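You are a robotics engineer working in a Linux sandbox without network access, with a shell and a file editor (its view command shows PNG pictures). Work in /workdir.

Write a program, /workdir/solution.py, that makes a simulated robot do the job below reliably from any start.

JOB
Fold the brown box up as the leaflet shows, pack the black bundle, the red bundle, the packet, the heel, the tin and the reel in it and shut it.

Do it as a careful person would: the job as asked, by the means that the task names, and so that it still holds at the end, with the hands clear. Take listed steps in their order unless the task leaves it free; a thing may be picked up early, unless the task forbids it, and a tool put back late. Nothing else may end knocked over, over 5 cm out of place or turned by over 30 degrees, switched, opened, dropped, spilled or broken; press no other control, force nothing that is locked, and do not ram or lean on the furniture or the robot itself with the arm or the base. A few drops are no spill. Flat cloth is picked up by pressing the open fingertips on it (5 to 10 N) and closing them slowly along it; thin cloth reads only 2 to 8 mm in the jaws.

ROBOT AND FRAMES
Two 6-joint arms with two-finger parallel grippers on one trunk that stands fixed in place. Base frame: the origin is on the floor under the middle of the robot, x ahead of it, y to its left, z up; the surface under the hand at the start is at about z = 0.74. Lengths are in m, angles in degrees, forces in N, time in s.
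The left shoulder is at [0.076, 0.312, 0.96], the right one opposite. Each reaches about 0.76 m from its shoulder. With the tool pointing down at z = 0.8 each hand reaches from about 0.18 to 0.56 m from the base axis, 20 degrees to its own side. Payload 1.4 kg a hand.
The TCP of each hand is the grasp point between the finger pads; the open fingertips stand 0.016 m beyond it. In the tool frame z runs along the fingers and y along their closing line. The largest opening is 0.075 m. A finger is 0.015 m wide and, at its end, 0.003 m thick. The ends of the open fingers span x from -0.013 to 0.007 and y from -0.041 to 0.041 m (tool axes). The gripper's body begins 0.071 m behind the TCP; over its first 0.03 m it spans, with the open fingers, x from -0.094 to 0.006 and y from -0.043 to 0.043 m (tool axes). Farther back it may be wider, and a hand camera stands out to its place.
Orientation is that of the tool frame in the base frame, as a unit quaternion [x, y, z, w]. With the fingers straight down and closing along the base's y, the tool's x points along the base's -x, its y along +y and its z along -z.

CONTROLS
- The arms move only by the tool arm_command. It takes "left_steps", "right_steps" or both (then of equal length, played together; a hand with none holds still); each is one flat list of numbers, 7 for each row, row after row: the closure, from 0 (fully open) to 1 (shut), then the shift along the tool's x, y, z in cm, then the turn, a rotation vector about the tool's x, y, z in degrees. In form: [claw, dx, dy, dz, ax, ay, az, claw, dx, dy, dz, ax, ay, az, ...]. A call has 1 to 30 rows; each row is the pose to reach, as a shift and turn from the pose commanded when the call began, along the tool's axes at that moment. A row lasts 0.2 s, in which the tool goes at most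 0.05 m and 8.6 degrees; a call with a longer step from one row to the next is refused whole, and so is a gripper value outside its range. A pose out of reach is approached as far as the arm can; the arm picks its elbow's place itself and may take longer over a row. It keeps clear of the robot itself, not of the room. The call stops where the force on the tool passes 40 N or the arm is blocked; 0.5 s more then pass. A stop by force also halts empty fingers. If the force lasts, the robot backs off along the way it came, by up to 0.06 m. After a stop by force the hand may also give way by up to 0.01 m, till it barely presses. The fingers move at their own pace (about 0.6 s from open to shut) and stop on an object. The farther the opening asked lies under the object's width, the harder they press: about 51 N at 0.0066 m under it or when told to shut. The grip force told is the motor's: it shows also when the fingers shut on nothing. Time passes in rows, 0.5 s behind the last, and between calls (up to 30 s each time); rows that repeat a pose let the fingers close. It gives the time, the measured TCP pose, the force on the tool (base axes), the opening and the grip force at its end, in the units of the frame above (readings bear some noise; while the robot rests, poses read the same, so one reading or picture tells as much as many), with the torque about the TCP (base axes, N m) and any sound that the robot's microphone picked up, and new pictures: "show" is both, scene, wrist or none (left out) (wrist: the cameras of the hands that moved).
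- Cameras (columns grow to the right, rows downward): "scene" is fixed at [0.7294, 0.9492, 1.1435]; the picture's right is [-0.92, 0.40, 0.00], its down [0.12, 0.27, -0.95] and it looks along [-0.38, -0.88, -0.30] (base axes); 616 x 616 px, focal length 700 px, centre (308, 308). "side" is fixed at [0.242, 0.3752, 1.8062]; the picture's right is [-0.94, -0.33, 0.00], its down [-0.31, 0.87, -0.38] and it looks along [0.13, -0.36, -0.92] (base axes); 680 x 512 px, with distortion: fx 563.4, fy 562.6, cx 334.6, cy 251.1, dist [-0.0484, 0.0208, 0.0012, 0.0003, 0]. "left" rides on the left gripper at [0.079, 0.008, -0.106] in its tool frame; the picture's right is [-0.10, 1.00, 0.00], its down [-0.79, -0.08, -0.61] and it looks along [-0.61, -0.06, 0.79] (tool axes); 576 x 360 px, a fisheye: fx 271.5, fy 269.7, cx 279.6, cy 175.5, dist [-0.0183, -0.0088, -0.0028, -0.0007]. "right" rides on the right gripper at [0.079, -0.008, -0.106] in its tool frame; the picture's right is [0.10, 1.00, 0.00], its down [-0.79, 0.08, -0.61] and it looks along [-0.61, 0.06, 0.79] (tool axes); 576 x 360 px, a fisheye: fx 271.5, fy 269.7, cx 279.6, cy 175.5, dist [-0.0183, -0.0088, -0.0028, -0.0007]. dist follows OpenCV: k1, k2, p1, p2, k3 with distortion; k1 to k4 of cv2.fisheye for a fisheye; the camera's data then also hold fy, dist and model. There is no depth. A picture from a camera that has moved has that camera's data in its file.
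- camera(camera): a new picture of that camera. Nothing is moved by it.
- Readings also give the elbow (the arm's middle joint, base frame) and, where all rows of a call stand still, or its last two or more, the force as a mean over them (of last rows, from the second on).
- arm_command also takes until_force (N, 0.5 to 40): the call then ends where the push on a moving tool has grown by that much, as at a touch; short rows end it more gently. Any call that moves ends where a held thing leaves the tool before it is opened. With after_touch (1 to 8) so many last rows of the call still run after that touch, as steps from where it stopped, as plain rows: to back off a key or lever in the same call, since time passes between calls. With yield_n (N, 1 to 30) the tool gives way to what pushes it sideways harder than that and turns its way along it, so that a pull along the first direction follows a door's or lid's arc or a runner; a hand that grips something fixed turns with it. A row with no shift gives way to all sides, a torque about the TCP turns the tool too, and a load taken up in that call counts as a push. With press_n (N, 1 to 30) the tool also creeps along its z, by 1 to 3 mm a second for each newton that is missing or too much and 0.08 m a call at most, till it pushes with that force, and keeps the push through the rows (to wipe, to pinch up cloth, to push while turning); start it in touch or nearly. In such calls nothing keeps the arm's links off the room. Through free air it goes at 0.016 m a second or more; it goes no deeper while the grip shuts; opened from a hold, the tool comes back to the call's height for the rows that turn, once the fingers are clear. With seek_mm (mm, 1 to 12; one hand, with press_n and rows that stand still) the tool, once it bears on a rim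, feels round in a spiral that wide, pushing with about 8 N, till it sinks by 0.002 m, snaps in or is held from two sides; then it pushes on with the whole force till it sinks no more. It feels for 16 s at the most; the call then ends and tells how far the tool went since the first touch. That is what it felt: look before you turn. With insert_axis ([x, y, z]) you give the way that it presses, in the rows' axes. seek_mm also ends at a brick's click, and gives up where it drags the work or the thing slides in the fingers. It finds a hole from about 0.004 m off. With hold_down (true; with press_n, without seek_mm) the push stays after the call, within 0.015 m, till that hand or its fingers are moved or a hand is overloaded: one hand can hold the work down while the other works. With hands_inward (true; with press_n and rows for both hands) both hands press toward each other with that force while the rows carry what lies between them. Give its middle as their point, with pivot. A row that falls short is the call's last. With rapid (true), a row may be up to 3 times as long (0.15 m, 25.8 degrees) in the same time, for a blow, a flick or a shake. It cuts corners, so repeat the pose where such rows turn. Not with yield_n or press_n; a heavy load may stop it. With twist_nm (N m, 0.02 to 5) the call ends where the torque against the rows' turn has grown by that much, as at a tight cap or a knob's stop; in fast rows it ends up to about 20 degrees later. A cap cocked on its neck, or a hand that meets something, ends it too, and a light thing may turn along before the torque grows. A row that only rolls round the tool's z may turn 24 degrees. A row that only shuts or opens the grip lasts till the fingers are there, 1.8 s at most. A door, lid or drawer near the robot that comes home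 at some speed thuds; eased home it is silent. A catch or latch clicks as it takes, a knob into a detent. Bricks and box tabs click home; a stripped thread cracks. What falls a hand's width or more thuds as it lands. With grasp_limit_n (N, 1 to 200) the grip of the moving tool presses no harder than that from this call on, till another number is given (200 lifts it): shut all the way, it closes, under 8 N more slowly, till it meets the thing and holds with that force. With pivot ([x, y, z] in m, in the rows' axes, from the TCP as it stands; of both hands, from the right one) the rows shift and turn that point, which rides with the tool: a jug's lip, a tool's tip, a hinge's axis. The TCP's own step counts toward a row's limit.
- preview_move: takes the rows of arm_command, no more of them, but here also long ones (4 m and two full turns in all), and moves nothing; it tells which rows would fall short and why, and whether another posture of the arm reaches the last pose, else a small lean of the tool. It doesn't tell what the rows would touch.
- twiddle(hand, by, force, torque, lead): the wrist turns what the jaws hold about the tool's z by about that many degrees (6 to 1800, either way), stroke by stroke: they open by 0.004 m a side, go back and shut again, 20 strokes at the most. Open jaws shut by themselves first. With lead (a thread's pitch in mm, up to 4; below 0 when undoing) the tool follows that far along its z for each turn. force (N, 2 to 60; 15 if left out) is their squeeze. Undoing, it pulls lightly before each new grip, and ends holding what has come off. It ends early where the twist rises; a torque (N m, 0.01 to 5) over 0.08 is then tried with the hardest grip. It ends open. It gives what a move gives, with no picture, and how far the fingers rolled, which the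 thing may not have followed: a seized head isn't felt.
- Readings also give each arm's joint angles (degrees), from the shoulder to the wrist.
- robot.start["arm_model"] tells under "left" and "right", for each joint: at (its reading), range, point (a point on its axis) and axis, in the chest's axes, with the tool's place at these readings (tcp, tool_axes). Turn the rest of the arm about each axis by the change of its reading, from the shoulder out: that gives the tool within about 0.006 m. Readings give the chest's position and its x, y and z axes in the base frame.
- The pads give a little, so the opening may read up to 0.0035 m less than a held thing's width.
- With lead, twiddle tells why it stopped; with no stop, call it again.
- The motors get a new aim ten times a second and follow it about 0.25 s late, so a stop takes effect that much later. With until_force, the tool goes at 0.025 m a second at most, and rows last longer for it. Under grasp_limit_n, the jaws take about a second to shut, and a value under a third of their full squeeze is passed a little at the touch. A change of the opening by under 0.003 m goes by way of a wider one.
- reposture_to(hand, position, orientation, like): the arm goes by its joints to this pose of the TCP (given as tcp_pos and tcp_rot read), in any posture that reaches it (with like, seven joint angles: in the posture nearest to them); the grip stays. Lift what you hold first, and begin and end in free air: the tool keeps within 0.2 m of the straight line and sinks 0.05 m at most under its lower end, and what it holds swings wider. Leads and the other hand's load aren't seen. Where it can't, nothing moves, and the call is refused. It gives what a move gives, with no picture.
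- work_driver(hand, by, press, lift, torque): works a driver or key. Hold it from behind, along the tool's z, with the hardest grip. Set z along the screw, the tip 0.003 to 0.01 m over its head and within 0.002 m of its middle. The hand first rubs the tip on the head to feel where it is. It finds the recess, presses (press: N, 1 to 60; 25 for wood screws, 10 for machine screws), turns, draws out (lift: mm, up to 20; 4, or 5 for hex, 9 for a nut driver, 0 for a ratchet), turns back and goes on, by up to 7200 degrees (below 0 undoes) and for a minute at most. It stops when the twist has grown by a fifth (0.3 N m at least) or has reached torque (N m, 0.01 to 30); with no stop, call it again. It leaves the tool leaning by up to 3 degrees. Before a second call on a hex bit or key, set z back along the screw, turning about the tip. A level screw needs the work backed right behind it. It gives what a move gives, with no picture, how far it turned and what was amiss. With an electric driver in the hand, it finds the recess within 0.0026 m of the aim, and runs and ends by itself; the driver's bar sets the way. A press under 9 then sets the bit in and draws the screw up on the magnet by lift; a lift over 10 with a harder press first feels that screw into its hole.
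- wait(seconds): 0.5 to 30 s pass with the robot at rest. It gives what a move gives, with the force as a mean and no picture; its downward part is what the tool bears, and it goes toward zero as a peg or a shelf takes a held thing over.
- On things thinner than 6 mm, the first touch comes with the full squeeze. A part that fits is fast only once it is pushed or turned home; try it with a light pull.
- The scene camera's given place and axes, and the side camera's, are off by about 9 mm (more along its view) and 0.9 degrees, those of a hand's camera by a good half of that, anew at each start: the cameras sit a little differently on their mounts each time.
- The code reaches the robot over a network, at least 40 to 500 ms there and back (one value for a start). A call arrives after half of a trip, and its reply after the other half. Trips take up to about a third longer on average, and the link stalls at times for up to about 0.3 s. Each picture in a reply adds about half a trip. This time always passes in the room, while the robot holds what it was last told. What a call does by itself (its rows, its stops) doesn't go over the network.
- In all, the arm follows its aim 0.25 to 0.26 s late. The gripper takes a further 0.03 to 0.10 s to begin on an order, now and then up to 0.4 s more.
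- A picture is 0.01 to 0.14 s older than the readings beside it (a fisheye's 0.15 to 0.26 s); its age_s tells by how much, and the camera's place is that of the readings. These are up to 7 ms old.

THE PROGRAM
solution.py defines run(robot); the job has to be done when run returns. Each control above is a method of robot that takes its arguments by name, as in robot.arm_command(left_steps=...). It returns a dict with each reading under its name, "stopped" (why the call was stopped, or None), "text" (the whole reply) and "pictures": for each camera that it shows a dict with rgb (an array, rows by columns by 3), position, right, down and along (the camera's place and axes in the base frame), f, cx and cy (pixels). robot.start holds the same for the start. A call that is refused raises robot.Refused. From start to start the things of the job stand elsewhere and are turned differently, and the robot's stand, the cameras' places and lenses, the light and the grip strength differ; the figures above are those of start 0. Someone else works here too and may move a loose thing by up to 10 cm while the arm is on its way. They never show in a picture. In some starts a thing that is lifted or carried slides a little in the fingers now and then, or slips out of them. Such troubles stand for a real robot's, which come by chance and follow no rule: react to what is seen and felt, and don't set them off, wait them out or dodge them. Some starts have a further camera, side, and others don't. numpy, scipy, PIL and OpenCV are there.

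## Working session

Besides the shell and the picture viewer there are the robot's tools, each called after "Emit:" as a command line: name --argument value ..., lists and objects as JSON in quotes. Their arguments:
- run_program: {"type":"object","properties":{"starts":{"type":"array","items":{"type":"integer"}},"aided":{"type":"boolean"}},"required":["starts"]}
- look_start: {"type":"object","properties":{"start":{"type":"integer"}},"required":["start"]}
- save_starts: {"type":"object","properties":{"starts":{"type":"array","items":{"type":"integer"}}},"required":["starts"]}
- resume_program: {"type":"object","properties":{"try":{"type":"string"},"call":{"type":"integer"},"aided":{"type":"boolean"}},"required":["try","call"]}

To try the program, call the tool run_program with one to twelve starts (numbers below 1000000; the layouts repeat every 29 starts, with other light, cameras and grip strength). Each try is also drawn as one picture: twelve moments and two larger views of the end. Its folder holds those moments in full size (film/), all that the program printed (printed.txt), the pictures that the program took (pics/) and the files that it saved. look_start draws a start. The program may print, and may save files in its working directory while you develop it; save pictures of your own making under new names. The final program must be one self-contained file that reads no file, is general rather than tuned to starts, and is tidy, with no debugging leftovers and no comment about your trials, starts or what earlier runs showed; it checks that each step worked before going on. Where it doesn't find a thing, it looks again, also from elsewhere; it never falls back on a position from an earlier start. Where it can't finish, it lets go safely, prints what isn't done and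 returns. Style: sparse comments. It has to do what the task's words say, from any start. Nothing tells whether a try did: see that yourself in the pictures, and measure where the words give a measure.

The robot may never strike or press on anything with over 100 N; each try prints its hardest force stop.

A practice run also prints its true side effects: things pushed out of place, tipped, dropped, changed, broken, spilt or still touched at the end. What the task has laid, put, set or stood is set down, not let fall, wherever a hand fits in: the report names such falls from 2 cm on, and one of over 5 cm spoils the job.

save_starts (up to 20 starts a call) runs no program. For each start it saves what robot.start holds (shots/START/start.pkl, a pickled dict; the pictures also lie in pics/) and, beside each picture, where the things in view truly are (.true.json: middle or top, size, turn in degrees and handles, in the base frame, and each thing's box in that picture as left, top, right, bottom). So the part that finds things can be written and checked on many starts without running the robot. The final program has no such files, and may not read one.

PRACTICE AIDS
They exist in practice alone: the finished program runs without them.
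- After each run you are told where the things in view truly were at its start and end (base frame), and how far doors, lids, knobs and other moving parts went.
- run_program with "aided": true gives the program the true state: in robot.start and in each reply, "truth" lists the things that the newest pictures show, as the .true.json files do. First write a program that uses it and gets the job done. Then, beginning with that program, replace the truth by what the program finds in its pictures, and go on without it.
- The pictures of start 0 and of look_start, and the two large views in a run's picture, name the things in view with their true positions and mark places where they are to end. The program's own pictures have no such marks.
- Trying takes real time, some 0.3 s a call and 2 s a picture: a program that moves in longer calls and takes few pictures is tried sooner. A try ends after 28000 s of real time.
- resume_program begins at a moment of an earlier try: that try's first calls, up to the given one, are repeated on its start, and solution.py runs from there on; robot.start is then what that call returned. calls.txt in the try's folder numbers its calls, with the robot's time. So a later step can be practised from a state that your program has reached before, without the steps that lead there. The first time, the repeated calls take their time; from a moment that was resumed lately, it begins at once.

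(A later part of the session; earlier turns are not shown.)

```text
truly, at the start (base frame, m): brown box middle [0.375, -0.068, 0.741], turned -100.0 degrees; black bundle middle [0.246, 0.162, 0.75], turned 114.0 degrees; brown box inside top [0.377, -0.069, 0.743], turned -100.0 degrees; red bundle middle [0.286, -0.375, 0.75], turned 101.0 degrees; packet middle [0.429, 0.123, 0.751], turned -164.0 degrees; heel middle [0.511, -0.302, 0.751], turned -174.0 degrees; tin middle [0.307, -0.296, 0.75], turned -68.0 degrees; reel middle [0.423, 0.192, 0.755], turned -59.0 degrees; brown box left front ear middle [0.295, 0.079, 0.741], turned to -0.0 degrees (shut 90.0, open 0.0); brown box left side middle [0.398, 0.061, 0.741], turned to 0.0 degrees (shut 90.0, open 0.0); brown box front wall middle [0.273, -0.05, 0.741], turned to -0.0 degrees (shut 90.0, open 0.0); brown box wall top middle [0.245, -0.045, 0.741], turned to -0.0 degrees (shut 90.0, open 0.0); brown box right side middle [0.352, -0.197, 0.741], turned to 0.0 degrees (shut 90.0, open 0.0); brown box inner wall middle [0.219, -0.04, 0.741], turned to -0.0 degrees (shut 90.0, open 0.0); brown box left back ear middle [0.5, 0.043, 0.741], turned to 0.0 degrees (shut 90.0, open 0.0); brown box right front ear middle [0.249, -0.179, 0.741], turned to -0.0 degrees (shut 90.0, open 0.0)
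truly, at the end (base frame, m): brown box middle [0.389, -0.021, 0.741], turned -69.0 degrees; black bundle middle [0.387, 0.01, 0.753], turned 109.0 degrees; brown box inside top [0.391, -0.021, 0.743], turned -69.0 degrees; red bundle middle [0.402, -0.033, 0.753], turned 110.0 degrees; heel middle [0.385, -0.094, 0.754], turned 20.0 degrees; tin middle [0.446, -0.072, 0.753], turned 24.0 degrees; brown box right front ear middle [0.346, -0.121, 0.766], turned to 89.6 degrees (shut 90.0, open 0.0); brown box right side middle [0.427, -0.121, 0.766], turned to 89.7 degrees (shut 90.0, open 0.0); brown box right lid wing middle [0.43, -0.115, 0.768], turned to 91.0 degrees (shut 90.0, open 0.0); brown box left side middle [0.351, 0.078, 0.766], turned to 89.7 degrees (shut 90.0, open 0.0); brown box left lid wing middle [0.357, 0.076, 0.768], turned to 90.3 degrees (shut 90.0, open 0.0); brown box wall top middle [0.318, -0.049, 0.791], turned to 80.9 degrees (shut 90.0, open 0.0); brown box left back ear middle [0.432, 0.08, 0.766], turned to 89.4 degrees (shut 90.0, open 0.0); brown box front wall middle [0.315, -0.05, 0.766], turned to 89.5 degrees (shut 90.0, open 0.0); brown box inner wall middle [0.322, -0.047, 0.768], turned to 98.2 degrees (shut 90.0, open 0.0); brown box lid flap middle [0.326, -0.046, 0.764], turned to 84.9 degrees (shut 90.0, open 0.0)
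truly, parts that move: brown box left front ear turns from 90 (shut) to 0 (open) degrees: -0 at the start, -72.3 to 151.1 on the way, 89.6 at the end; brown box left side turns from 90 (shut) to 0 (open) degrees: 0 at the start, 0 to 158.9 on the way, 89.7 at the end; brown box front wall turns from 90 (shut) to 0 (open) degrees: -0 at the start, -0 to 90.6 on the way, 89.5 at the end; brown box wall top turns from 90 (shut) to 0 (open) degrees: -0 at the start, -0 to 98 on the way, 80.9 at the end; brown box right side turns from 90 (shut) to 0 (open) degrees: 0 at the start, 0 to 142.7 on the way, 89.7 at the end; brown box inner wall turns from 90 (shut) to 0 (open) degrees: -0 at the start, -0 to 111.4 on the way, 98.2 at the end; brown box left back ear turns from 90 (shut) to 0 (open) degrees: 0 at the start, -72.2 to 172 on the way, 89.4 at the end; brown box right front ear turns from 90 (shut) to 0 (open) degrees: -0 at the start, -18.4 to 147.8 on the way, 89.6 at the end
END ok back=nan lid=nan flap=85
calls 688 pics 219 real 1333 cpu 128 start 08:09:54

start 60: the program ran to its end; ended at 1290 s after 652 calls; force stops 1, the hardest at 40 N; side effects: none; picture: runs/092_start60/film.png
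truly, at the start (base frame, m): brown box middle [0.409, 0.034, 0.741], turned -59.0 degrees; black bundle middle [0.325, 0.266, 0.75], turned -65.0 degrees; brown box inside top [0.41, 0.035, 0.743], turned -59.0 degrees; red bundle middle [0.308, -0.223, 0.75], turned -178.0 degrees; packet middle [0.697, 0.255, 0.751], turned -81.0 degrees; heel middle [0.626, -0.196, 0.751], turned 1.0 degrees; tin middle [0.503, -0.239, 0.75], turned -160.0 degrees; reel middle [0.445, 0.284, 0.755], turned 174.0 degrees; brown box left side middle [0.342, 0.147, 0.741], turned to 0.0 degrees (shut 90.0, open 0.0); brown box wall top middle [0.296, -0.033, 0.741], turned to -0.0 degrees (shut 90.0, open 0.0); brown box inner wall middle [0.272, -0.047, 0.741], turned to -0.0 degrees (shut 90.0, open 0.0); brown box front wall middle [0.32, -0.018, 0.741], turned to -0.0 degrees (shut 90.0, open 0.0); brown box left front ear middle [0.252, 0.094, 0.741], turned to -0.0 degrees (shut 90.0, open 0.0); brown box right front ear middle [0.385, -0.132, 0.741], turned to -0.0 degrees (shut 90.0, open 0.0); brown box left back ear middle [0.431, 0.2, 0.741], turned to 0.0 degrees (shut 90.0, open 0.0); brown box right side middle [0.476, -0.079, 0.741], turned to 0.0 degrees (shut 90.0, open 0.0)
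truly, at the end (base frame, m): brown box middle [0.401, -0.005, 0.741], turned -62.0 degrees; black bundle middle [0.39, 0.02, 0.753], turned -59.0 degrees; brown box inside top [0.402, -0.004, 0.743], turned -62.0 degrees; red bundle middle [0.415, -0.016, 0.753], turned 117.0 degrees; packet middle [0.351, 0.05, 0.754], turned 29.0 degrees; heel middle [0.41, -0.081, 0.754], turned 28.0 degrees; tin middle [0.461, -0.042, 0.753], turned -66.0 degrees; reel middle [0.395, 0.071, 0.758], turned 37.0 degrees; brown box left lid wing middle [0.357, 0.088, 0.768], turned to 89.7 degrees (shut 90.0, open 0.0); brown box left side middle [0.351, 0.089, 0.766], turned to 89.7 degrees (shut 90.0, open 0.0); brown box left back ear middle [0.431, 0.101, 0.766], turned to 89.9 degrees (shut 90.0, open 0.0); brown box wall top middle [0.334, -0.04, 0.791], turned to 79.9 degrees (shut 90.0, open 0.0); brown box right side middle [0.451, -0.099, 0.766], turned to 89.7 degrees (shut 90.0, open 0.0); brown box right lid wing middle [0.453, -0.092, 0.768], turned to 90.4 degrees (shut 90.0, open 0.0); brown box front wall middle [0.331, -0.042, 0.766], turned to 89.5 degrees (shut 90.0, open 0.0); brown box left front ear middle [0.298, 0.028, 0.766], turned to 89.6 degrees (shut 90.0, open 0.0)
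truly, parts that move: brown box left side turns from 90 (shut) to 0 (open) degrees: 0 at the start, 0 to 154 on the way, 89.7 at the end; brown box wall top turns from 90 (shut) to 0 (open) degrees: -0 at the start, -0 to 97.7 on the way, 79.9 at the end; brown box inner wall turns from 90 (shut) to 0 (open) degrees: -0 at the start, -0 to 110.9 on the way, 99.1 at the end; brown box front wall turns from 90 (shut) to 0 (open) degrees: -0 at the start, -0 to 90.6 on the way, 89.5 at the end; brown box left front ear turns from 90 (shut) to 0 (open) degrees: -0 at the start, -56.2 to 147.5 on the way, 89.6 at the end; brown box right front ear turns from 90 (shut) to 0 (open) degrees: -0 at the start, -7 to 146.3 on the way, 89.6 at the end; brown box left back ear turns from 90 (shut) to 0 (open) degrees: 0 at the start, -56.2 to 166.4 on the way, 89.9 at the end; brown box right side turns from 90 (shut) to 0 (open) degrees: 0 at the start, 0 to 138 on the way, 89.7 at the end
END ok back=nan lid=nan flap=nan
calls 652 pics 225 real 1288 cpu 127 start 08:09:56

start 77: the program ran to its end; ended at 1547 s after 691 calls; force stops 1, the hardest at 40 N; side effects: none; picture: runs/092_start77/film.png
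truly, at the start (base frame, m): brown box middle [0.377, -0.077, 0.741], turned -73.0 degrees; black bundle middle [0.255, 0.158, 0.75], turned 124.0 degrees; brown box inside top [0.378, -0.077, 0.743], turned -73.0 degrees; red bundle middle [0.264, -0.337, 0.75], turned 143.0 degrees; packet middle [0.587, 0.159, 0.751], turned -19.0 degrees; heel middle [0.612, -0.233, 0.751], turned -81.0 degrees; tin middle [0.554, -0.32, 0.75], turned 46.0 degrees; reel middle [0.39, 0.211, 0.755], turned -130.0 degrees; brown box right front ear middle [0.314, -0.233, 0.741], turned to -0.0 degrees (shut 90.0, open 0.0); brown box right side middle [0.414, -0.203, 0.741], turned to 0.0 degrees (shut 90.0, open 0.0); brown box front wall middle [0.277, -0.107, 0.741], turned to -0.0 degrees (shut 90.0, open 0.0); brown box wall top middle [0.251, -0.115, 0.741], turned to -0.0 degrees (shut 90.0, open 0.0); brown box inner wall middle [0.224, -0.123, 0.741], turned to -0.0 degrees (shut 90.0, open 0.0); brown box right back ear middle [0.513, -0.173, 0.741], turned to 0.0 degrees (shut 90.0, open 0.0); brown box back wall middle [0.476, -0.047, 0.741], turned to -0.0 degrees (shut 90.0, open 0.0); brown box left front ear middle [0.238, 0.018, 0.741], turned to -0.0 degrees (shut 90.0, open 0.0)
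truly, at the end (base frame, m): brown box middle [0.402, -0.016, 0.741], turned -63.0 degrees; black bundle middle [0.39, 0.011, 0.753], turned 116.0 degrees; brown box inside top [0.404, -0.015, 0.743], turned -63.0 degrees; red bundle middle [0.416, -0.025, 0.753], turned 116.0 degrees; packet middle [0.347, 0.032, 0.754], turned 25.0 degrees; heel middle [0.406, -0.088, 0.754], turned 27.0 degrees; tin middle [0.462, -0.053, 0.753], turned 140.0 degrees; reel middle [0.409, 0.062, 0.758], turned -147.0 degrees; brown box right front ear middle [0.369, -0.119, 0.766], turned to 89.6 degrees (shut 90.0, open 0.0); brown box wall top middle [0.334, -0.05, 0.791], turned to 82.2 degrees (shut 90.0, open 0.0); brown box left side middle [0.354, 0.079, 0.766], turned to 89.7 degrees (shut 90.0, open 0.0); brown box left lid wing middle [0.36, 0.077, 0.768], turned to 90.2 degrees (shut 90.0, open 0.0); brown box right side middle [0.45, -0.111, 0.766], turned to 89.7 degrees (shut 90.0, open 0.0); brown box right lid wing middle [0.452, -0.105, 0.768], turned to 91.1 degrees (shut 90.0, open 0.0); brown box left back ear middle [0.434, 0.089, 0.766], turned to 89.4 degrees (shut 90.0, open 0.0); brown box front wall middle [0.331, -0.052, 0.766], turned to 89.5 degrees (shut 90.0, open 0.0)
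truly, parts that move: brown box right front ear turns from 90 (shut) to 0 (open) degrees: -0 at the start, -17.8 to 145.7 on the way, 89.6 at the end; brown box right side turns from 90 (shut) to 0 (open) degrees: 0 at the start, 0 to 142.4 on the way, 89.7 at the end; brown box front wall turns from 90 (shut) to 0 (open) degrees: -0 at the start, -0 to 90.6 on the way, 89.5 at the end; brown box wall top turns from 90 (shut) to 0 (open) degrees: -0 at the start, -0 to 98.3 on the way, 82.2 at the end; brown box inner wall turns from 90 (shut) to 0 (open) degrees: -0 at the start, -0 to 99.5 on the way, 96.9 at the end; brown box right back ear turns from 90 (shut) to 0 (open) degrees: 0 at the start, -17.7 to 165 on the way, 92.9 at the end; brown box back wall turns from 90 (shut) to 0 (open) degrees: -0 at the start, -0.4 to 90.6 on the way, 87.6 at the end; brown box left front ear turns from 90 (shut) to 0 (open) degrees: -0 at the start, -53.2 to 151.8 on the way, 89.6 at the end
END ok back=nan lid=nan flap=nan
calls 691 pics 223 real 1415 cpu 130 start 08:10:30

start 84: the program ran to its end; ended at 1484 s after 764 calls; force stops 2, the hardest at 40 N; side effects: none; picture: runs/092_start84/film.png
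truly, at the start (base frame, m): brown box middle [0.406, -0.028, 0.741], turned -101.0 degrees; black bundle middle [0.429, 0.219, 0.75], turned 16.0 degrees; brown box inside top [0.408, -0.028, 0.743], turned -101.0 degrees; red bundle middle [0.321, -0.332, 0.75], turned 29.0 degrees; packet middle [0.626, 0.212, 0.751], turned 66.0 degrees; heel middle [0.586, -0.272, 0.751], turned -37.0 degrees; tin middle [0.326, -0.212, 0.75], turned 145.0 degrees; reel middle [0.509, 0.167, 0.755], turned -103.0 degrees; brown box right side middle [0.38, -0.156, 0.741], turned to 0.0 degrees (shut 90.0, open 0.0); brown box right front ear middle [0.277, -0.135, 0.741], turned to -0.0 degrees (shut 90.0, open 0.0); brown box right back ear middle [0.481, -0.177, 0.741], turned to 0.0 degrees (shut 90.0, open 0.0); brown box front wall middle [0.304, -0.007, 0.741], turned to -0.0 degrees (shut 90.0, open 0.0); brown box wall top middle [0.277, -0.001, 0.741], turned to -0.0 degrees (shut 90.0, open 0.0); brown box inner wall middle [0.25, 0.004, 0.741], turned to -0.0 degrees (shut 90.0, open 0.0); brown box back wall middle [0.508, -0.048, 0.741], turned to -0.0 degrees (shut 90.0, open 0.0); brown box right lid wing middle [0.583, -0.187, 0.741], turned to 0.0 degrees (shut 90.0, open 0.0)
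truly, at the end (base frame, m): brown box middle [0.386, -0.008, 0.741], turned -62.0 degrees; black bundle middle [0.38, 0.021, 0.753], turned 115.0 degrees; brown box inside top [0.388, -0.007, 0.743], turned -62.0 degrees; red bundle middle [0.401, -0.018, 0.753], turned 116.0 degrees; packet middle [0.339, 0.045, 0.754], turned 28.0 degrees; heel middle [0.39, -0.077, 0.754], turned 26.0 degrees; tin middle [0.45, -0.054, 0.753], turned -93.0 degrees; reel middle [0.389, 0.067, 0.758], turned -146.0 degrees; brown box right front ear middle [0.355, -0.112, 0.766], turned to 89.6 degrees (shut 90.0, open 0.0); brown box left lid wing middle [0.343, 0.084, 0.768], turned to 90.8 degrees (shut 90.0, open 0.0); brown box wall top middle [0.319, -0.043, 0.791], turned to 81.4 degrees (shut 90.0, open 0.0); brown box left side middle [0.337, 0.086, 0.766], turned to 89.9 degrees (shut 90.0, open 0.0); brown box right side middle [0.436, -0.103, 0.766], turned to 89.9 degrees (shut 90.0, open 0.0); brown box right lid wing middle [0.438, -0.096, 0.768], turned to 91.0 degrees (shut 90.0, open 0.0); brown box left back ear middle [0.417, 0.097, 0.766], turned to 89.8 degrees (shut 90.0, open 0.0); brown box front wall middle [0.316, -0.045, 0.766], turned to 89.5 degrees (shut 90.0, open 0.0)
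truly, parts that move: brown box right side turns from 90 (shut) to 0 (open) degrees: 0 at the start, 0 to 145.8 on the way, 89.9 at the end; brown box right front ear turns from 90 (shut) to 0 (open) degrees: -0 at the start, -26.8 to 152.4 on the way, 89.6 at the end; brown box right back ear turns from 90 (shut) to 0 (open) degrees: 0 at the start, -26.8 to 169.7 on the way, 97.8 at the end; brown box front wall turns from 90 (shut) to 0 (open) degrees: -0 at the start, -0.1 to 90.7 on the way, 89.5 at the end; brown box wall top turns from 90 (shut) to 0 (open) degrees: -0 at the start, -0 to 97.6 on the way, 81.4 at the end; brown box inner wall turns from 90 (shut) to 0 (open) degrees: -0 at the start, -0 to 106.7 on the way, 97.7 at the end; brown box back wall turns from 90 (shut) to 0 (open) degrees: -0 at the start, -0.9 to 90.8 on the way, 88.8 at the end; brown box right lid wing turns from 90 (shut) to 0 (open) degrees: 0 at the start, 0 to 159.7 on the way, 91 at the end
END ok back=nan lid=nan flap=nan
calls 764 pics 250 real 1461 cpu 144 start 08:10:30

start 86: the program ran to its end; ended at 1327 s after 669 calls; force stops 0; side effects: none; picture: runs/092_start86/film.png
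truly, at the start (base frame, m): brown box middle [0.367, -0.025, 0.741], turned -79.0 degrees; black bundle middle [0.287, 0.164, 0.75], turned -75.0 degrees; brown box inside top [0.368, -0.024, 0.743], turned -79.0 degrees; red bundle middle [0.392, -0.278, 0.75], turned -81.0 degrees; packet middle [0.504, 0.191, 0.751], turned 41.0 degrees; heel middle [0.639, -0.21, 0.751], turned -147.0 degrees; tin middle [0.542, -0.226, 0.75], turned 41.0 degrees; reel middle [0.255, 0.233, 0.755], turned -164.0 degrees; brown box left side middle [0.341, 0.104, 0.741], turned to 0.0 degrees (shut 90.0, open 0.0); brown box left front ear middle [0.238, 0.083, 0.741], turned to -0.0 degrees (shut 90.0, open 0.0); brown box left back ear middle [0.443, 0.124, 0.741], turned to 0.0 degrees (shut 90.0, open 0.0); brown box front wall middle [0.265, -0.045, 0.741], turned to -0.0 degrees (shut 90.0, open 0.0); brown box wall top middle [0.237, -0.05, 0.741], turned to -0.0 degrees (shut 90.0, open 0.0); brown box inner wall middle [0.211, -0.056, 0.741], turned to -0.0 degrees (shut 90.0, open 0.0); brown box back wall middle [0.468, -0.005, 0.741], turned to -0.0 degrees (shut 90.0, open 0.0); yellow duster middle [0.323, -0.627, 0.74]
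truly, at the end (base frame, m): brown box middle [0.383, -0.01, 0.741], turned -66.0 degrees; black bundle middle [0.372, 0.017, 0.753], turned -63.0 degrees; brown box inside top [0.385, -0.01, 0.743], turned -66.0 degrees; red bundle middle [0.394, -0.024, 0.753], turned -66.0 degrees; packet middle [0.336, 0.044, 0.754], turned 24.0 degrees; heel middle [0.385, -0.082, 0.754], turned 24.0 degrees; tin middle [0.444, -0.053, 0.753], turned 131.0 degrees; reel middle [0.388, 0.065, 0.758], turned 179.0 degrees; brown box right front ear middle [0.346, -0.112, 0.766], turned to 89.6 degrees (shut 90.0, open 0.0); brown box left side middle [0.34, 0.087, 0.766], turned to 89.7 degrees (shut 90.0, open 0.0); brown box left lid wing middle [0.346, 0.084, 0.768], turned to 90.8 degrees (shut 90.0, open 0.0); brown box right side middle [0.427, -0.108, 0.766], turned to 89.7 degrees (shut 90.0, open 0.0); brown box wall top middle [0.314, -0.042, 0.791], turned to 80.6 degrees (shut 90.0, open 0.0); brown box right lid wing middle [0.429, -0.101, 0.768], turned to 90.6 degrees (shut 90.0, open 0.0); brown box left back ear middle [0.42, 0.093, 0.766], turned to 89.4 degrees (shut 90.0, open 0.0); brown box front wall middle [0.311, -0.043, 0.766], turned to 89.5 degrees (shut 90.0, open 0.0)
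truly, parts that move: brown box left side turns from 90 (shut) to 0 (open) degrees: 0 at the start, 0 to 153.9 on the way, 89.7 at the end; brown box left front ear turns from 90 (shut) to 0 (open) degrees: -0 at the start, -56.2 to 151 on the way, 89.6 at the end; brown box left back ear turns from 90 (shut) to 0 (open) degrees: 0 at the start, -56.1 to 167.2 on the way, 89.4 at the end; brown box front wall turns from 90 (shut) to 0 (open) degrees: -0 at the start, -0.1 to 90.6 on the way, 89.5 at the end; brown box wall top turns from 90 (shut) to 0 (open) degrees: -0 at the start, -0 to 98.5 on the way, 80.6 at the end; brown box inner wall turns from 90 (shut) to 0 (open) degrees: -0 at the start, -0 to 110.3 on the way, 98.5 at the end; brown box back wall turns from 90 (shut) to 0 (open) degrees: -0 at the start, -0.8 to 90.7 on the way, 87.6 at the end; brown box right front ear turns from 90 (shut) to 0 (open) degrees: -0 at the start, -9.8 to 148.4 on the way, 89.6 at the end
END ok back=nan lid=nan flap=nan
calls 669 pics 218 real 1292 cpu 127 start 08:09:55

start 59: the program ran to its end; ended at 1457 s after 678 calls; force stops 2, the hardest at 40 N; side effects: none; picture: runs/092_start59/film.png
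truly, at the start (base frame, m): brown box middle [0.348, -0.038, 0.741], turned -92.0 degrees; black bundle middle [0.369, 0.207, 0.75], turned -24.0 degrees; brown box inside top [0.35, -0.038, 0.743], turned -92.0 degrees; red bundle middle [0.331, -0.277, 0.75], turned -60.0 degrees; packet middle [0.477, 0.202, 0.751], turned 97.0 degrees; heel middle [0.486, -0.264, 0.751], turned 123.0 degrees; tin middle [0.668, -0.215, 0.75], turned 133.0 degrees; reel middle [0.226, 0.195, 0.755], turned -160.0 degrees; brown box right side middle [0.343, -0.169, 0.741], turned to 0.0 degrees (shut 90.0, open 0.0); brown box left side middle [0.353, 0.093, 0.741], turned to 0.0 degrees (shut 90.0, open 0.0); brown box left front ear middle [0.248, 0.097, 0.741], turned to -0.0 degrees (shut 90.0, open 0.0); brown box right front ear middle [0.238, -0.165, 0.741], turned to -0.0 degrees (shut 90.0, open 0.0); brown box right back ear middle [0.446, -0.173, 0.741], turned to 0.0 degrees (shut 90.0, open 0.0); brown box left back ear middle [0.456, 0.089, 0.741], turned to 0.0 degrees (shut 90.0, open 0.0); brown box front wall middle [0.244, -0.034, 0.741], turned to -0.0 degrees (shut 90.0, open 0.0); brown box wall top middle [0.216, -0.033, 0.741], turned to -0.0 degrees (shut 90.0, open 0.0)
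truly, at the end (base frame, m): brown box middle [0.391, -0.017, 0.741], turned -69.0 degrees; black bundle middle [0.387, 0.013, 0.753], turned -66.0 degrees; brown box inside top [0.392, -0.016, 0.743], turned -69.0 degrees; red bundle middle [0.405, -0.028, 0.753], turned -70.0 degrees; packet middle [0.347, 0.04, 0.754], turned -160.0 degrees; heel middle [0.386, -0.089, 0.754], turned -159.0 degrees; tin middle [0.442, -0.069, 0.753], turned -136.0 degrees; reel middle [0.401, 0.058, 0.758], turned 151.0 degrees; brown box left side middle [0.353, 0.083, 0.766], turned to 89.7 degrees (shut 90.0, open 0.0); brown box left lid wing middle [0.359, 0.08, 0.768], turned to 90.9 degrees (shut 90.0, open 0.0); brown box right side middle [0.429, -0.116, 0.766], turned to 89.9 degrees (shut 90.0, open 0.0); brown box right lid wing middle [0.432, -0.11, 0.768], turned to 91.1 degrees (shut 90.0, open 0.0); brown box wall top middle [0.32, -0.044, 0.791], turned to 79.8 degrees (shut 90.0, open 0.0); brown box left back ear middle [0.433, 0.084, 0.766], turned to 89.4 degrees (shut 90.0, open 0.0); brown box front wall middle [0.317, -0.045, 0.766], turned to 89.5 degrees (shut 90.0, open 0.0); brown box inner wall middle [0.323, -0.043, 0.768], turned to 99.2 degrees (shut 90.0, open 0.0)
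truly, parts that move: brown box right side turns from 90 (shut) to 0 (open) degrees: 0 at the start, 0 to 140.3 on the way, 89.9 at the end; brown box left side turns from 90 (shut) to 0 (open) degrees: 0 at the start, 0 to 157.9 on the way, 89.7 at the end; brown box left front ear turns from 90 (shut) to 0 (open) degrees: -0 at the start, -69.3 to 151.2 on the way, 89.6 at the end; brown box right front ear turns from 90 (shut) to 0 (open) degrees: -0 at the start, -12 to 145.7 on the way, 89.6 at the end; brown box right back ear turns from 90 (shut) to 0 (open) degrees: 0 at the start, -12 to 166.6 on the way, 88.4 at the end; brown box left back ear turns from 90 (shut) to 0 (open) degrees: 0 at the start, -69.2 to 168.7 on the way, 89.4 at the end; brown box front wall turns from 90 (shut) to 0 (open) degrees: -0 at the start, -0 to 90.6 on the way, 89.5 at the end; brown box wall top turns from 90 (shut) to 0 (open) degrees: -0 at the start, -0 to 97.7 on the way, 79.8 at the end
END ok back=nan lid=nan flap=nan
calls 678 pics 213 real 1385 cpu 131 start 08:10:25

start 64: the program ran to its end; ended at 1322 s after 682 calls; force stops 2, the hardest at 40 N; side effects: none; picture: runs/092_start64/film.png
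truly, at the start (base frame, m): brown box middle [0.373, -0.061, 0.741], turned -88.0 degrees; black bundle middle [0.293, 0.175, 0.75], turned 0.0 degrees; brown box inside top [0.375, -0.061, 0.743], turned -88.0 degrees; red bundle middle [0.227, -0.31, 0.75], turned -134.0 degrees; packet middle [0.394, 0.253, 0.751], turned 173.0 degrees; heel middle [0.452, -0.282, 0.751], turned 110.0 degrees; tin middle [0.352, -0.281, 0.75], turned 88.0 degrees; reel middle [0.513, 0.193, 0.755], turned -148.0 degrees; brown box right side middle [0.377, -0.192, 0.741], turned to 0.0 degrees (shut 90.0, open 0.0); brown box right front ear middle [0.272, -0.195, 0.741], turned to -0.0 degrees (shut 90.0, open 0.0); brown box right back ear middle [0.48, -0.189, 0.741], turned to 0.0 degrees (shut 90.0, open 0.0); brown box front wall middle [0.269, -0.064, 0.741], turned to -0.0 degrees (shut 90.0, open 0.0); brown box wall top middle [0.241, -0.065, 0.741], turned to -0.0 degrees (shut 90.0, open 0.0); brown box back wall middle [0.477, -0.058, 0.741], turned to -0.0 degrees (shut 90.0, open 0.0); brown box right lid wing middle [0.582, -0.177, 0.741], turned to 0.0 degrees (shut 90.0, open 0.0); brown box inner wall middle [0.214, -0.066, 0.741], turned to -0.0 degrees (shut 90.0, open 0.0)
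truly, at the end (base frame, m): brown box middle [0.387, -0.022, 0.741], turned -69.0 degrees; black bundle middle [0.382, 0.005, 0.753], turned 105.0 degrees; brown box inside top [0.389, -0.021, 0.743], turned -69.0 degrees; red bundle middle [0.394, -0.037, 0.753], turned -69.0 degrees; packet middle [0.341, 0.035, 0.754], turned -160.0 degrees; heel middle [0.383, -0.095, 0.754], turned -157.0 degrees; tin middle [0.445, -0.073, 0.753], turned 176.0 degrees; reel middle [0.398, 0.051, 0.758], turned 163.0 degrees; brown box right front ear middle [0.344, -0.121, 0.766], turned to 89.6 degrees (shut 90.0, open 0.0); brown box left side middle [0.349, 0.078, 0.766], turned to 89.7 degrees (shut 90.0, open 0.0); brown box left lid wing middle [0.356, 0.075, 0.768], turned to 91.3 degrees (shut 90.0, open 0.0); brown box right side middle [0.425, -0.122, 0.766], turned to 89.7 degrees (shut 90.0, open 0.0); brown box right lid wing middle [0.428, -0.115, 0.768], turned to 91.0 degrees (shut 90.0, open 0.0); brown box wall top middle [0.316, -0.049, 0.791], turned to 79.9 degrees (shut 90.0, open 0.0); brown box left back ear middle [0.43, 0.079, 0.766], turned to 89.4 degrees (shut 90.0, open 0.0); brown box front wall middle [0.313, -0.05, 0.766], turned to 89.5 degrees (shut 90.0, open 0.0)
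truly, parts that move: brown box right side turns from 90 (shut) to 0 (open) degrees: 0 at the start, 0 to 141.3 on the way, 89.7 at the end; brown box right front ear turns from 90 (shut) to 0 (open) degrees: -0 at the start, -14 to 144.9 on the way, 89.6 at the end; brown box right back ear turns from 90 (shut) to 0 (open) degrees: 0 at the start, -13.9 to 166.1 on the way, 95 at the end; brown box front wall turns from 90 (shut) to 0 (open) degrees: -0 at the start, -0 to 90.6 on the way, 89.5 at the end; brown box wall top turns from 90 (shut) to 0 (open) degrees: -0 at the start, -0 to 98.2 on the way, 79.9 at the end; brown box back wall turns from 90 (shut) to 0 (open) degrees: -0 at the start, -0.3 to 90.6 on the way, 88.9 at the end; brown box right lid wing turns from 90 (shut) to 0 (open) degrees: 0 at the start, 0 to 160.1 on the way, 91 at the end; brown box inner wall turns from 90 (shut) to 0 (open) degrees: -0 at the start, -0 to 111 on the way, 99.2 at the end
END ok back=nan lid=nan flap=nan
calls 682 pics 219 real 1308 cpu 130 start 08:10:57

start 66: the program ran to its end; ended at 1604 s after 706 calls; force stops 2, the hardest at 40 N; side effects: none; picture: runs/092_start66/film.png
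truly, at the start (base frame, m): brown box middle [0.443, 0.048, 0.741], turned -100.0 degrees; black bundle middle [0.405, 0.285, 0.75], turned -174.0 degrees; brown box inside top [0.444, 0.048, 0.743], turned -100.0 degrees; red bundle middle [0.336, -0.185, 0.75], turned -158.0 degrees; packet middle [0.651, 0.292, 0.751], turned -171.0 degrees; heel middle [0.562, -0.177, 0.751], turned 20.0 degrees; tin middle [0.492, -0.254, 0.75], turned -101.0 degrees; reel middle [0.29, 0.241, 0.755], turned -53.0 degrees; brown box left front ear middle [0.361, 0.195, 0.741], turned to -0.0 degrees (shut 90.0, open 0.0); yellow duster middle [0.373, -0.577, 0.74]; brown box wall top middle [0.313, 0.07, 0.741], turned to -0.0 degrees (shut 90.0, open 0.0); brown box front wall middle [0.34, 0.066, 0.741], turned to -0.0 degrees (shut 90.0, open 0.0); brown box inner wall middle [0.286, 0.075, 0.741], turned to -0.0 degrees (shut 90.0, open 0.0); brown box left side middle [0.465, 0.178, 0.741], turned to 0.0 degrees (shut 90.0, open 0.0); brown box left back ear middle [0.566, 0.16, 0.741], turned to 0.0 degrees (shut 90.0, open 0.0); brown box right front ear middle [0.317, -0.063, 0.741], turned to -0.0 degrees (shut 90.0, open 0.0)
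truly, at the end (base frame, m): brown box middle [0.384, 0.009, 0.741], turned -65.0 degrees; black bundle middle [0.376, 0.04, 0.753], turned -62.0 degrees; brown box inside top [0.386, 0.009, 0.743], turned -65.0 degrees; red bundle middle [0.397, 0.0, 0.753], turned 114.0 degrees; packet middle [0.338, 0.063, 0.754], turned -154.0 degrees; heel middle [0.388, -0.068, 0.754], turned -156.0 degrees; tin middle [0.448, -0.036, 0.753], turned -7.0 degrees; reel middle [0.386, 0.086, 0.758], turned -150.0 degrees; brown box right front ear middle [0.349, -0.094, 0.766], turned to 89.6 degrees (shut 90.0, open 0.0); brown box left side middle [0.338, 0.105, 0.766], turned to 89.7 degrees (shut 90.0, open 0.0); brown box left lid wing middle [0.345, 0.103, 0.768], turned to 90.8 degrees (shut 90.0, open 0.0); brown box left back ear middle [0.419, 0.113, 0.766], turned to 89.4 degrees (shut 90.0, open 0.0); brown box right side middle [0.43, -0.088, 0.766], turned to 89.7 degrees (shut 90.0, open 0.0); brown box right lid wing middle [0.432, -0.081, 0.768], turned to 90.9 degrees (shut 90.0, open 0.0); brown box wall top middle [0.315, -0.024, 0.791], turned to 80.9 degrees (shut 90.0, open 0.0); brown box front wall middle [0.313, -0.025, 0.766], turned to 89.5 degrees (shut 90.0, open 0.0)
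truly, parts that move: brown box left front ear turns from 90 (shut) to 0 (open) degrees: -0 at the start, -62.6 to 148.1 on the way, 89.6 at the end; brown box wall top turns from 90 (shut) to 0 (open) degrees: -0 at the start, -0 to 98.5 on the way, 80.9 at the end; brown box front wall turns from 90 (shut) to 0 (open) degrees: -0 at the start, -0 to 90.6 on the way, 89.5 at the end; brown box inner wall turns from 90 (shut) to 0 (open) degrees: -0 at the start, -0 to 109.9 on the way, 98.1 at the end; brown box left side turns from 90 (shut) to 0 (open) degrees: 0 at the start, 0 to 155.8 on the way, 89.7 at the end; brown box left back ear turns from 90 (shut) to 0 (open) degrees: 0 at the start, -62.6 to 169.3 on the way, 89.4 at the end; brown box right front ear turns from 90 (shut) to 0 (open) degrees: -0 at the start, -12.2 to 147 on the way, 89.6 at the end; brown box right side turns from 90 (shut) to 0 (open) degrees: 0 at the start, 0 to 140.4 on the way, 89.7 at the end
END ok back=nan lid=nan flap=nan
calls 706 pics 217 real 1438 cpu 128 start 08:11:00

start 67: the program ran to its end; ended at 1379 s after 598 calls; force stops 1, the hardest at 40 N; side effects: none; picture: runs/092_start67/film.png
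truly, at the start (base frame, m): brown box middle [0.355, -0.056, 0.741], turned -94.0 degrees; black bundle middle [0.336, 0.173, 0.75], turned 136.0 degrees; brown box inside top [0.357, -0.057, 0.743], turned -94.0 degrees; red bundle middle [0.378, -0.323, 0.75], turned 112.0 degrees; packet middle [0.484, 0.18, 0.751], turned -13.0 degrees; heel middle [0.636, -0.261, 0.751], turned -64.0 degrees; tin middle [0.271, -0.297, 0.75], turned -88.0 degrees; reel middle [0.588, 0.133, 0.755], turned 116.0 degrees; brown box right side middle [0.345, -0.187, 0.741], turned to 0.0 degrees (shut 90.0, open 0.0); brown box right front ear middle [0.24, -0.179, 0.741], turned to -0.0 degrees (shut 90.0, open 0.0); brown box right back ear middle [0.448, -0.195, 0.741], turned to 0.0 degrees (shut 90.0, open 0.0); brown box front wall middle [0.252, -0.048, 0.741], turned to -0.0 degrees (shut 90.0, open 0.0); brown box back wall middle [0.458, -0.064, 0.741], turned to -0.0 degrees (shut 90.0, open 0.0); brown box wall top middle [0.224, -0.046, 0.741], turned to -0.0 degrees (shut 90.0, open 0.0); brown box right lid wing middle [0.55, -0.193, 0.741], turned to 0.0 degrees (shut 90.0, open 0.0); brown box inner wall middle [0.196, -0.044, 0.741], turned to -0.0 degrees (shut 90.0, open 0.0)
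truly, at the end (base frame, m): brown box middle [0.398, -0.016, 0.741], turned -67.0 degrees; black bundle middle [0.395, 0.015, 0.753], turned 109.0 degrees; brown box inside top [0.4, -0.015, 0.743], turned -67.0 degrees; red bundle middle [0.411, -0.029, 0.753], turned 111.0 degrees; packet middle [0.35, 0.041, 0.754], turned 21.0 degrees; heel middle [0.395, -0.087, 0.754], turned 22.0 degrees; tin middle [0.457, -0.062, 0.753], turned -50.0 degrees; reel middle [0.407, 0.056, 0.758], turned 69.0 degrees; brown box right front ear middle [0.358, -0.116, 0.766], turned to 89.6 degrees (shut 90.0, open 0.0); brown box right side middle [0.439, -0.114, 0.766], turned to 89.7 degrees (shut 90.0, open 0.0); brown box right lid wing middle [0.442, -0.108, 0.768], turned to 90.9 degrees (shut 90.0, open 0.0); brown box left side middle [0.357, 0.083, 0.766], turned to 89.7 degrees (shut 90.0, open 0.0); brown box wall top middle [0.328, -0.045, 0.791], turned to 80.1 degrees (shut 90.0, open 0.0); brown box left lid wing middle [0.363, 0.08, 0.768], turned to 91.3 degrees (shut 90.0, open 0.0); brown box left back ear middle [0.438, 0.087, 0.766], turned to 89.4 degrees (shut 90.0, open 0.0); brown box front wall middle [0.325, -0.046, 0.766], turned to 89.5 degrees (shut 90.0, open 0.0)
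truly, parts that move: brown box right side turns from 90 (shut) to 0 (open) degrees: 0 at the start, 0 to 142.7 on the way, 89.7 at the end; brown box right front ear turns from 90 (shut) to 0 (open) degrees: -0 at the start, -18.3 to 146.1 on the way, 89.6 at the end; brown box right back ear turns from 90 (shut) to 0 (open) degrees: 0 at the start, -18.3 to 166.7 on the way, 94 at the end; brown box front wall turns from 90 (shut) to 0 (open) degrees: -0 at the start, -0 to 90.6 on the way, 89.5 at the end; brown box back wall turns from 90 (shut) to 0 (open) degrees: -0 at the start, -1 to 90.6 on the way, 87.7 at the end; brown box wall top turns from 90 (shut) to 0 (open) degrees: -0 at the start, -0 to 98.4 on the way, 80.1 at the end; brown box right lid wing turns from 90 (shut) to 0 (open) degrees: 0 at the start, 0 to 159.3 on the way, 90.9 at the end; brown box inner wall turns from 90 (shut) to 0 (open) degrees: -0 at the start, -0 to 109.7 on the way, 98.9 at the end
END ok back=nan lid=nan flap=nan
calls 598 pics 198 real 1286 cpu 118 start 08:11:00
```

```bash
cd /workdir; cp -r src /tmp/src092; for d in runs/092_start*; do echo "== $d"; grep -h "packed\|RECOVER\|topple\|OOPS" $d/log.txt | sed 's/in_box //; s/array//; s/  */ /g' | cut -c1-170; done | head -120
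```

```text
== runs/092_start59
 RECOVER 343 the tabs did not click ['ensure', 'front', 'front_up', 'latch_front']
 packed reel True seen [37. 66. -0.] true (([35., 67., 18.]), 0)
 packed black bundle True seen [11. 15. -0.] true (([ 7., 16., 13.]), 0)
 packed packet True seen [-16. 68. 0.] true (([-21., 69., 14.]), 0)
 packed red bundle True seen [ 11. -16. -0.] true (([ 9., -16., 13.]), 0)
 packed heel True seen [-27. -63. 0.] true (([-28., -66., 14.]), 0)
 packed tin True seen [ 29. -66. -0.] true (([ 29., -67., 13.]), 0)
== runs/092_start60
 packed black bundle True seen [ 5. 18. -0.] true (([ 2., 19., 13.]), 0)
 packed reel True seen [31. 68. 0.] true (([29., 69., 18.]), 0)
 packed packet True seen [-15. 69. 0.] true (([-20., 70., 14.]), 0)
 packed red bundle True seen [ 8. -18. -0.] true (([ 6., -18., 13.]), 0)
 packed tin True seen [ 27. -63. -0.] true (([ 25., -63., 13.]), 0)
 packed heel True seen [-26. -70. 0.] true (([-28., -72., 14.]), 0)
== runs/092_start64
 RECOVER 324 stopped in row 4 (right hand): the force on the tool passed its limit at 40 N (the reading ['front_up', 'pin_wall', 'go', 'move', 'play', 'halt']
 packed black bundle True seen [ 8. 12. -0.] true (([ 4., 14., 13.]), 0)
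 packed packet True seen [-14. 69. 0.] true (([-20., 70., 14.]), 0)
 packed reel True seen [39. 63. -0.] true (([35., 64., 18.]), 0)
 packed red bundle True seen [ 3. -16. 0.] true (([ 0., -17., 13.]), 0)
 packed tin True seen [ 28. -67. 0.] true (([ 27., -69., 13.]), 0)
 packed heel True seen [-27. -64. 0.] true (([-29., -67., 14.]), 0)
== runs/092_start66
 packed reel True seen [35. 67. 0.] true (([33., 68., 18.]), 0)
 packed black bundle True seen [ 8. 16. 0.] true (([ 6., 18., 13.]), 0)
 packed packet True seen [-14. 69. 0.] true (([-18., 69., 14.]), 0)
 packed red bundle True seen [ 10. -13. -0.] true (([ 7., -13., 13.]), 0)
 packed tin True seen [ 25. -66. 0.] true (([ 24., -68., 13.]), 0)
 packed heel True seen [-28. -68. 0.] true (([-29., -71., 14.]), 0)
== runs/092_start67
 packed black bundle True seen [11. 17. -0.] true (([ 7., 18., 13.]), 0)
 packed packet True seen [-20. 70. 0.] true (([-23., 70., 14.]), 0)
 packed reel True seen [35. 61. -0.] true (([35., 62., 18.]), 0)
 packed red bundle True seen [ 9. -16. -0.] true (([ 7., -17., 13.]), 0)
 packed tin True seen [ 27. -67. -0.] true (([ 26., -67., 13.]), 0)
 packed heel True seen [-27. -66. -0.] true (([-31., -65., 14.]), 0)
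== runs/092_start70
 packed black bundle True seen [ 8. 16. 0.] true (([ 5., 16., 13.]), 0)
 packed packet True seen [-13. 67. 0.] true (([-18., 67., 14.]), 0)
 packed reel True seen [37. 68. -0.] true (([36., 69., 18.]), 0)
 packed red bundle True seen [ 7. -16. -0.] true (([ 6., -16., 13.]), 0)
 packed heel True seen [-31. -66. 0.] true (([-30., -70., 14.]), 0)
 packed tin True seen [ 28. -66. -0.] true (([ 29., -68., 13.]), 0)
== runs/092_start77
 packed black bundle True seen [ 4. 15. -0.] true (([ 3., 16., 13.]), 0)
 packed reel True seen [43. 65. 0.] true (([40., 67., 18.]), 0)
 packed packet True seen [-24. 66. 0.] true (([-29., 66., 14.]), 0)
 packed red bundle True seen [ 9. -15. -0.] true (([ 9., -15., 13.]), 0)
 packed tin True seen [ 26. -61. 0.] true (([ 26., -63., 13.]), 0)
 packed heel True seen [-28. -67. 0.] true (([-29., -66., 14.]), 0)
== runs/092_start78
 RECOVER 348 stopped in row 4 (right hand): the force on the tool passed its limit at 40 N (the reading ['front_up', 'pin_wall', 'go', 'move', 'play', 'halt']
 packed black bundle True seen [11. 14. -0.] true (([ 8., 18., 13.]), 0)
 packed packet True seen [-18. 68. 0.] true (([-23., 71., 14.]), 0)
 packed reel True seen [36. 66. -0.] true (([35., 68., 18.]), 0)
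 packed red bundle True seen [ 9. -15. 0.] true (([ 8., -16., 13.]), 0)
 packed tin True seen [ 26. -66. 0.] true (([ 25., -69., 13.]), 0)
 packed heel True seen [-29. -64. 0.] true (([-31., -66., 14.]), 0)
== runs/092_start81
 packed black bundle True seen [10. 14. -0.] true (([ 8., 14., 13.]), 0)
 packed reel True seen [41. 63. -0.] true (([40., 63., 18.]), 0)
 packed packet True seen [-15. 68. 0.] true (([-19., 69., 14.]), 0)
 packed red bundle True seen [ 11. -16. -0.] true (([ 10., -14., 13.]), 0)
 packed heel True seen [-28. -69. 0.] true (([-28., -68., 14.]), 0)
 packed tin True seen [ 28. -68. -0.] true (([ 27., -70., 13.]), 0)
== runs/092_start84
 RECOVER 97 stopped in row 3 (left hand): the arm was blocked (hand on something outside); the command ['prepare', 'slide_blank', 'move', 'play', 'halt']
 RECOVER 380 stopped in row 4 (right hand): the force on the tool passed its limit at 40 N (the reading ['front_up', 'pin_wall', 'go', 'move', 'play', 'halt']
 packed black bundle True seen [10. 15. 0.] true (([ 6., 16., 13.]), 0)
 packed reel True seen [39. 65. 0.] true (([34., 66., 18.]), 0)
 packed packet True seen [-14. 67. 0.] true (([-19., 69., 14.]), 0)
 packed red bundle True seen [ 9. -17. -0.] true (([ 6., -17., 13.]), 0)
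 packed tin True seen [ 24. -71. -0.] true (([ 25., -71., 13.]), 0)
 packed heel True seen [-26. -69. -0.] true (([-28., -63., 14.]), 0)
== runs/092_start86
 packed reel True seen [38. 64. 0.] true (([35., 65., 18.]), 0)
 packed black bundle True seen [ 5. 16. 0.] true (([ 0., 18., 13.]), 0)
 packed packet True seen [-17. 69. 0.] true (([-22., 69., 14.]), 0)
 packed red bundle True seen [ 7. -17. 0.] true (([ 4., -17., 13.]), 0)
 packed tin True seen [ 25. -64. -0.] true (([ 25., -66., 13.]), 0)
 packed heel True seen [-24. -67. 0.] true (([-28., -67., 14.]), 0)
== runs/092_start98
 packed black bundle True seen [12. 16. -0.] true (([ 8., 17., 13.]), 0)
 packed reel True seen [33. 67. -0.] true (([32., 68., 18.]), 0)
 packed packet True seen [-20. 70. 0.] true (([-25., 70., 14.]), 0)
 packed red bundle True seen [ 9. -15. -0.] true (([ 6., -15., 13.]), 0)
 packed heel True seen [-28. -69. 0.] true (([-29., -65., 14.]), 0)
 packed tin True seen [ 26. -63. -0.] true (([ 24., -63., 13.]), 0)
```

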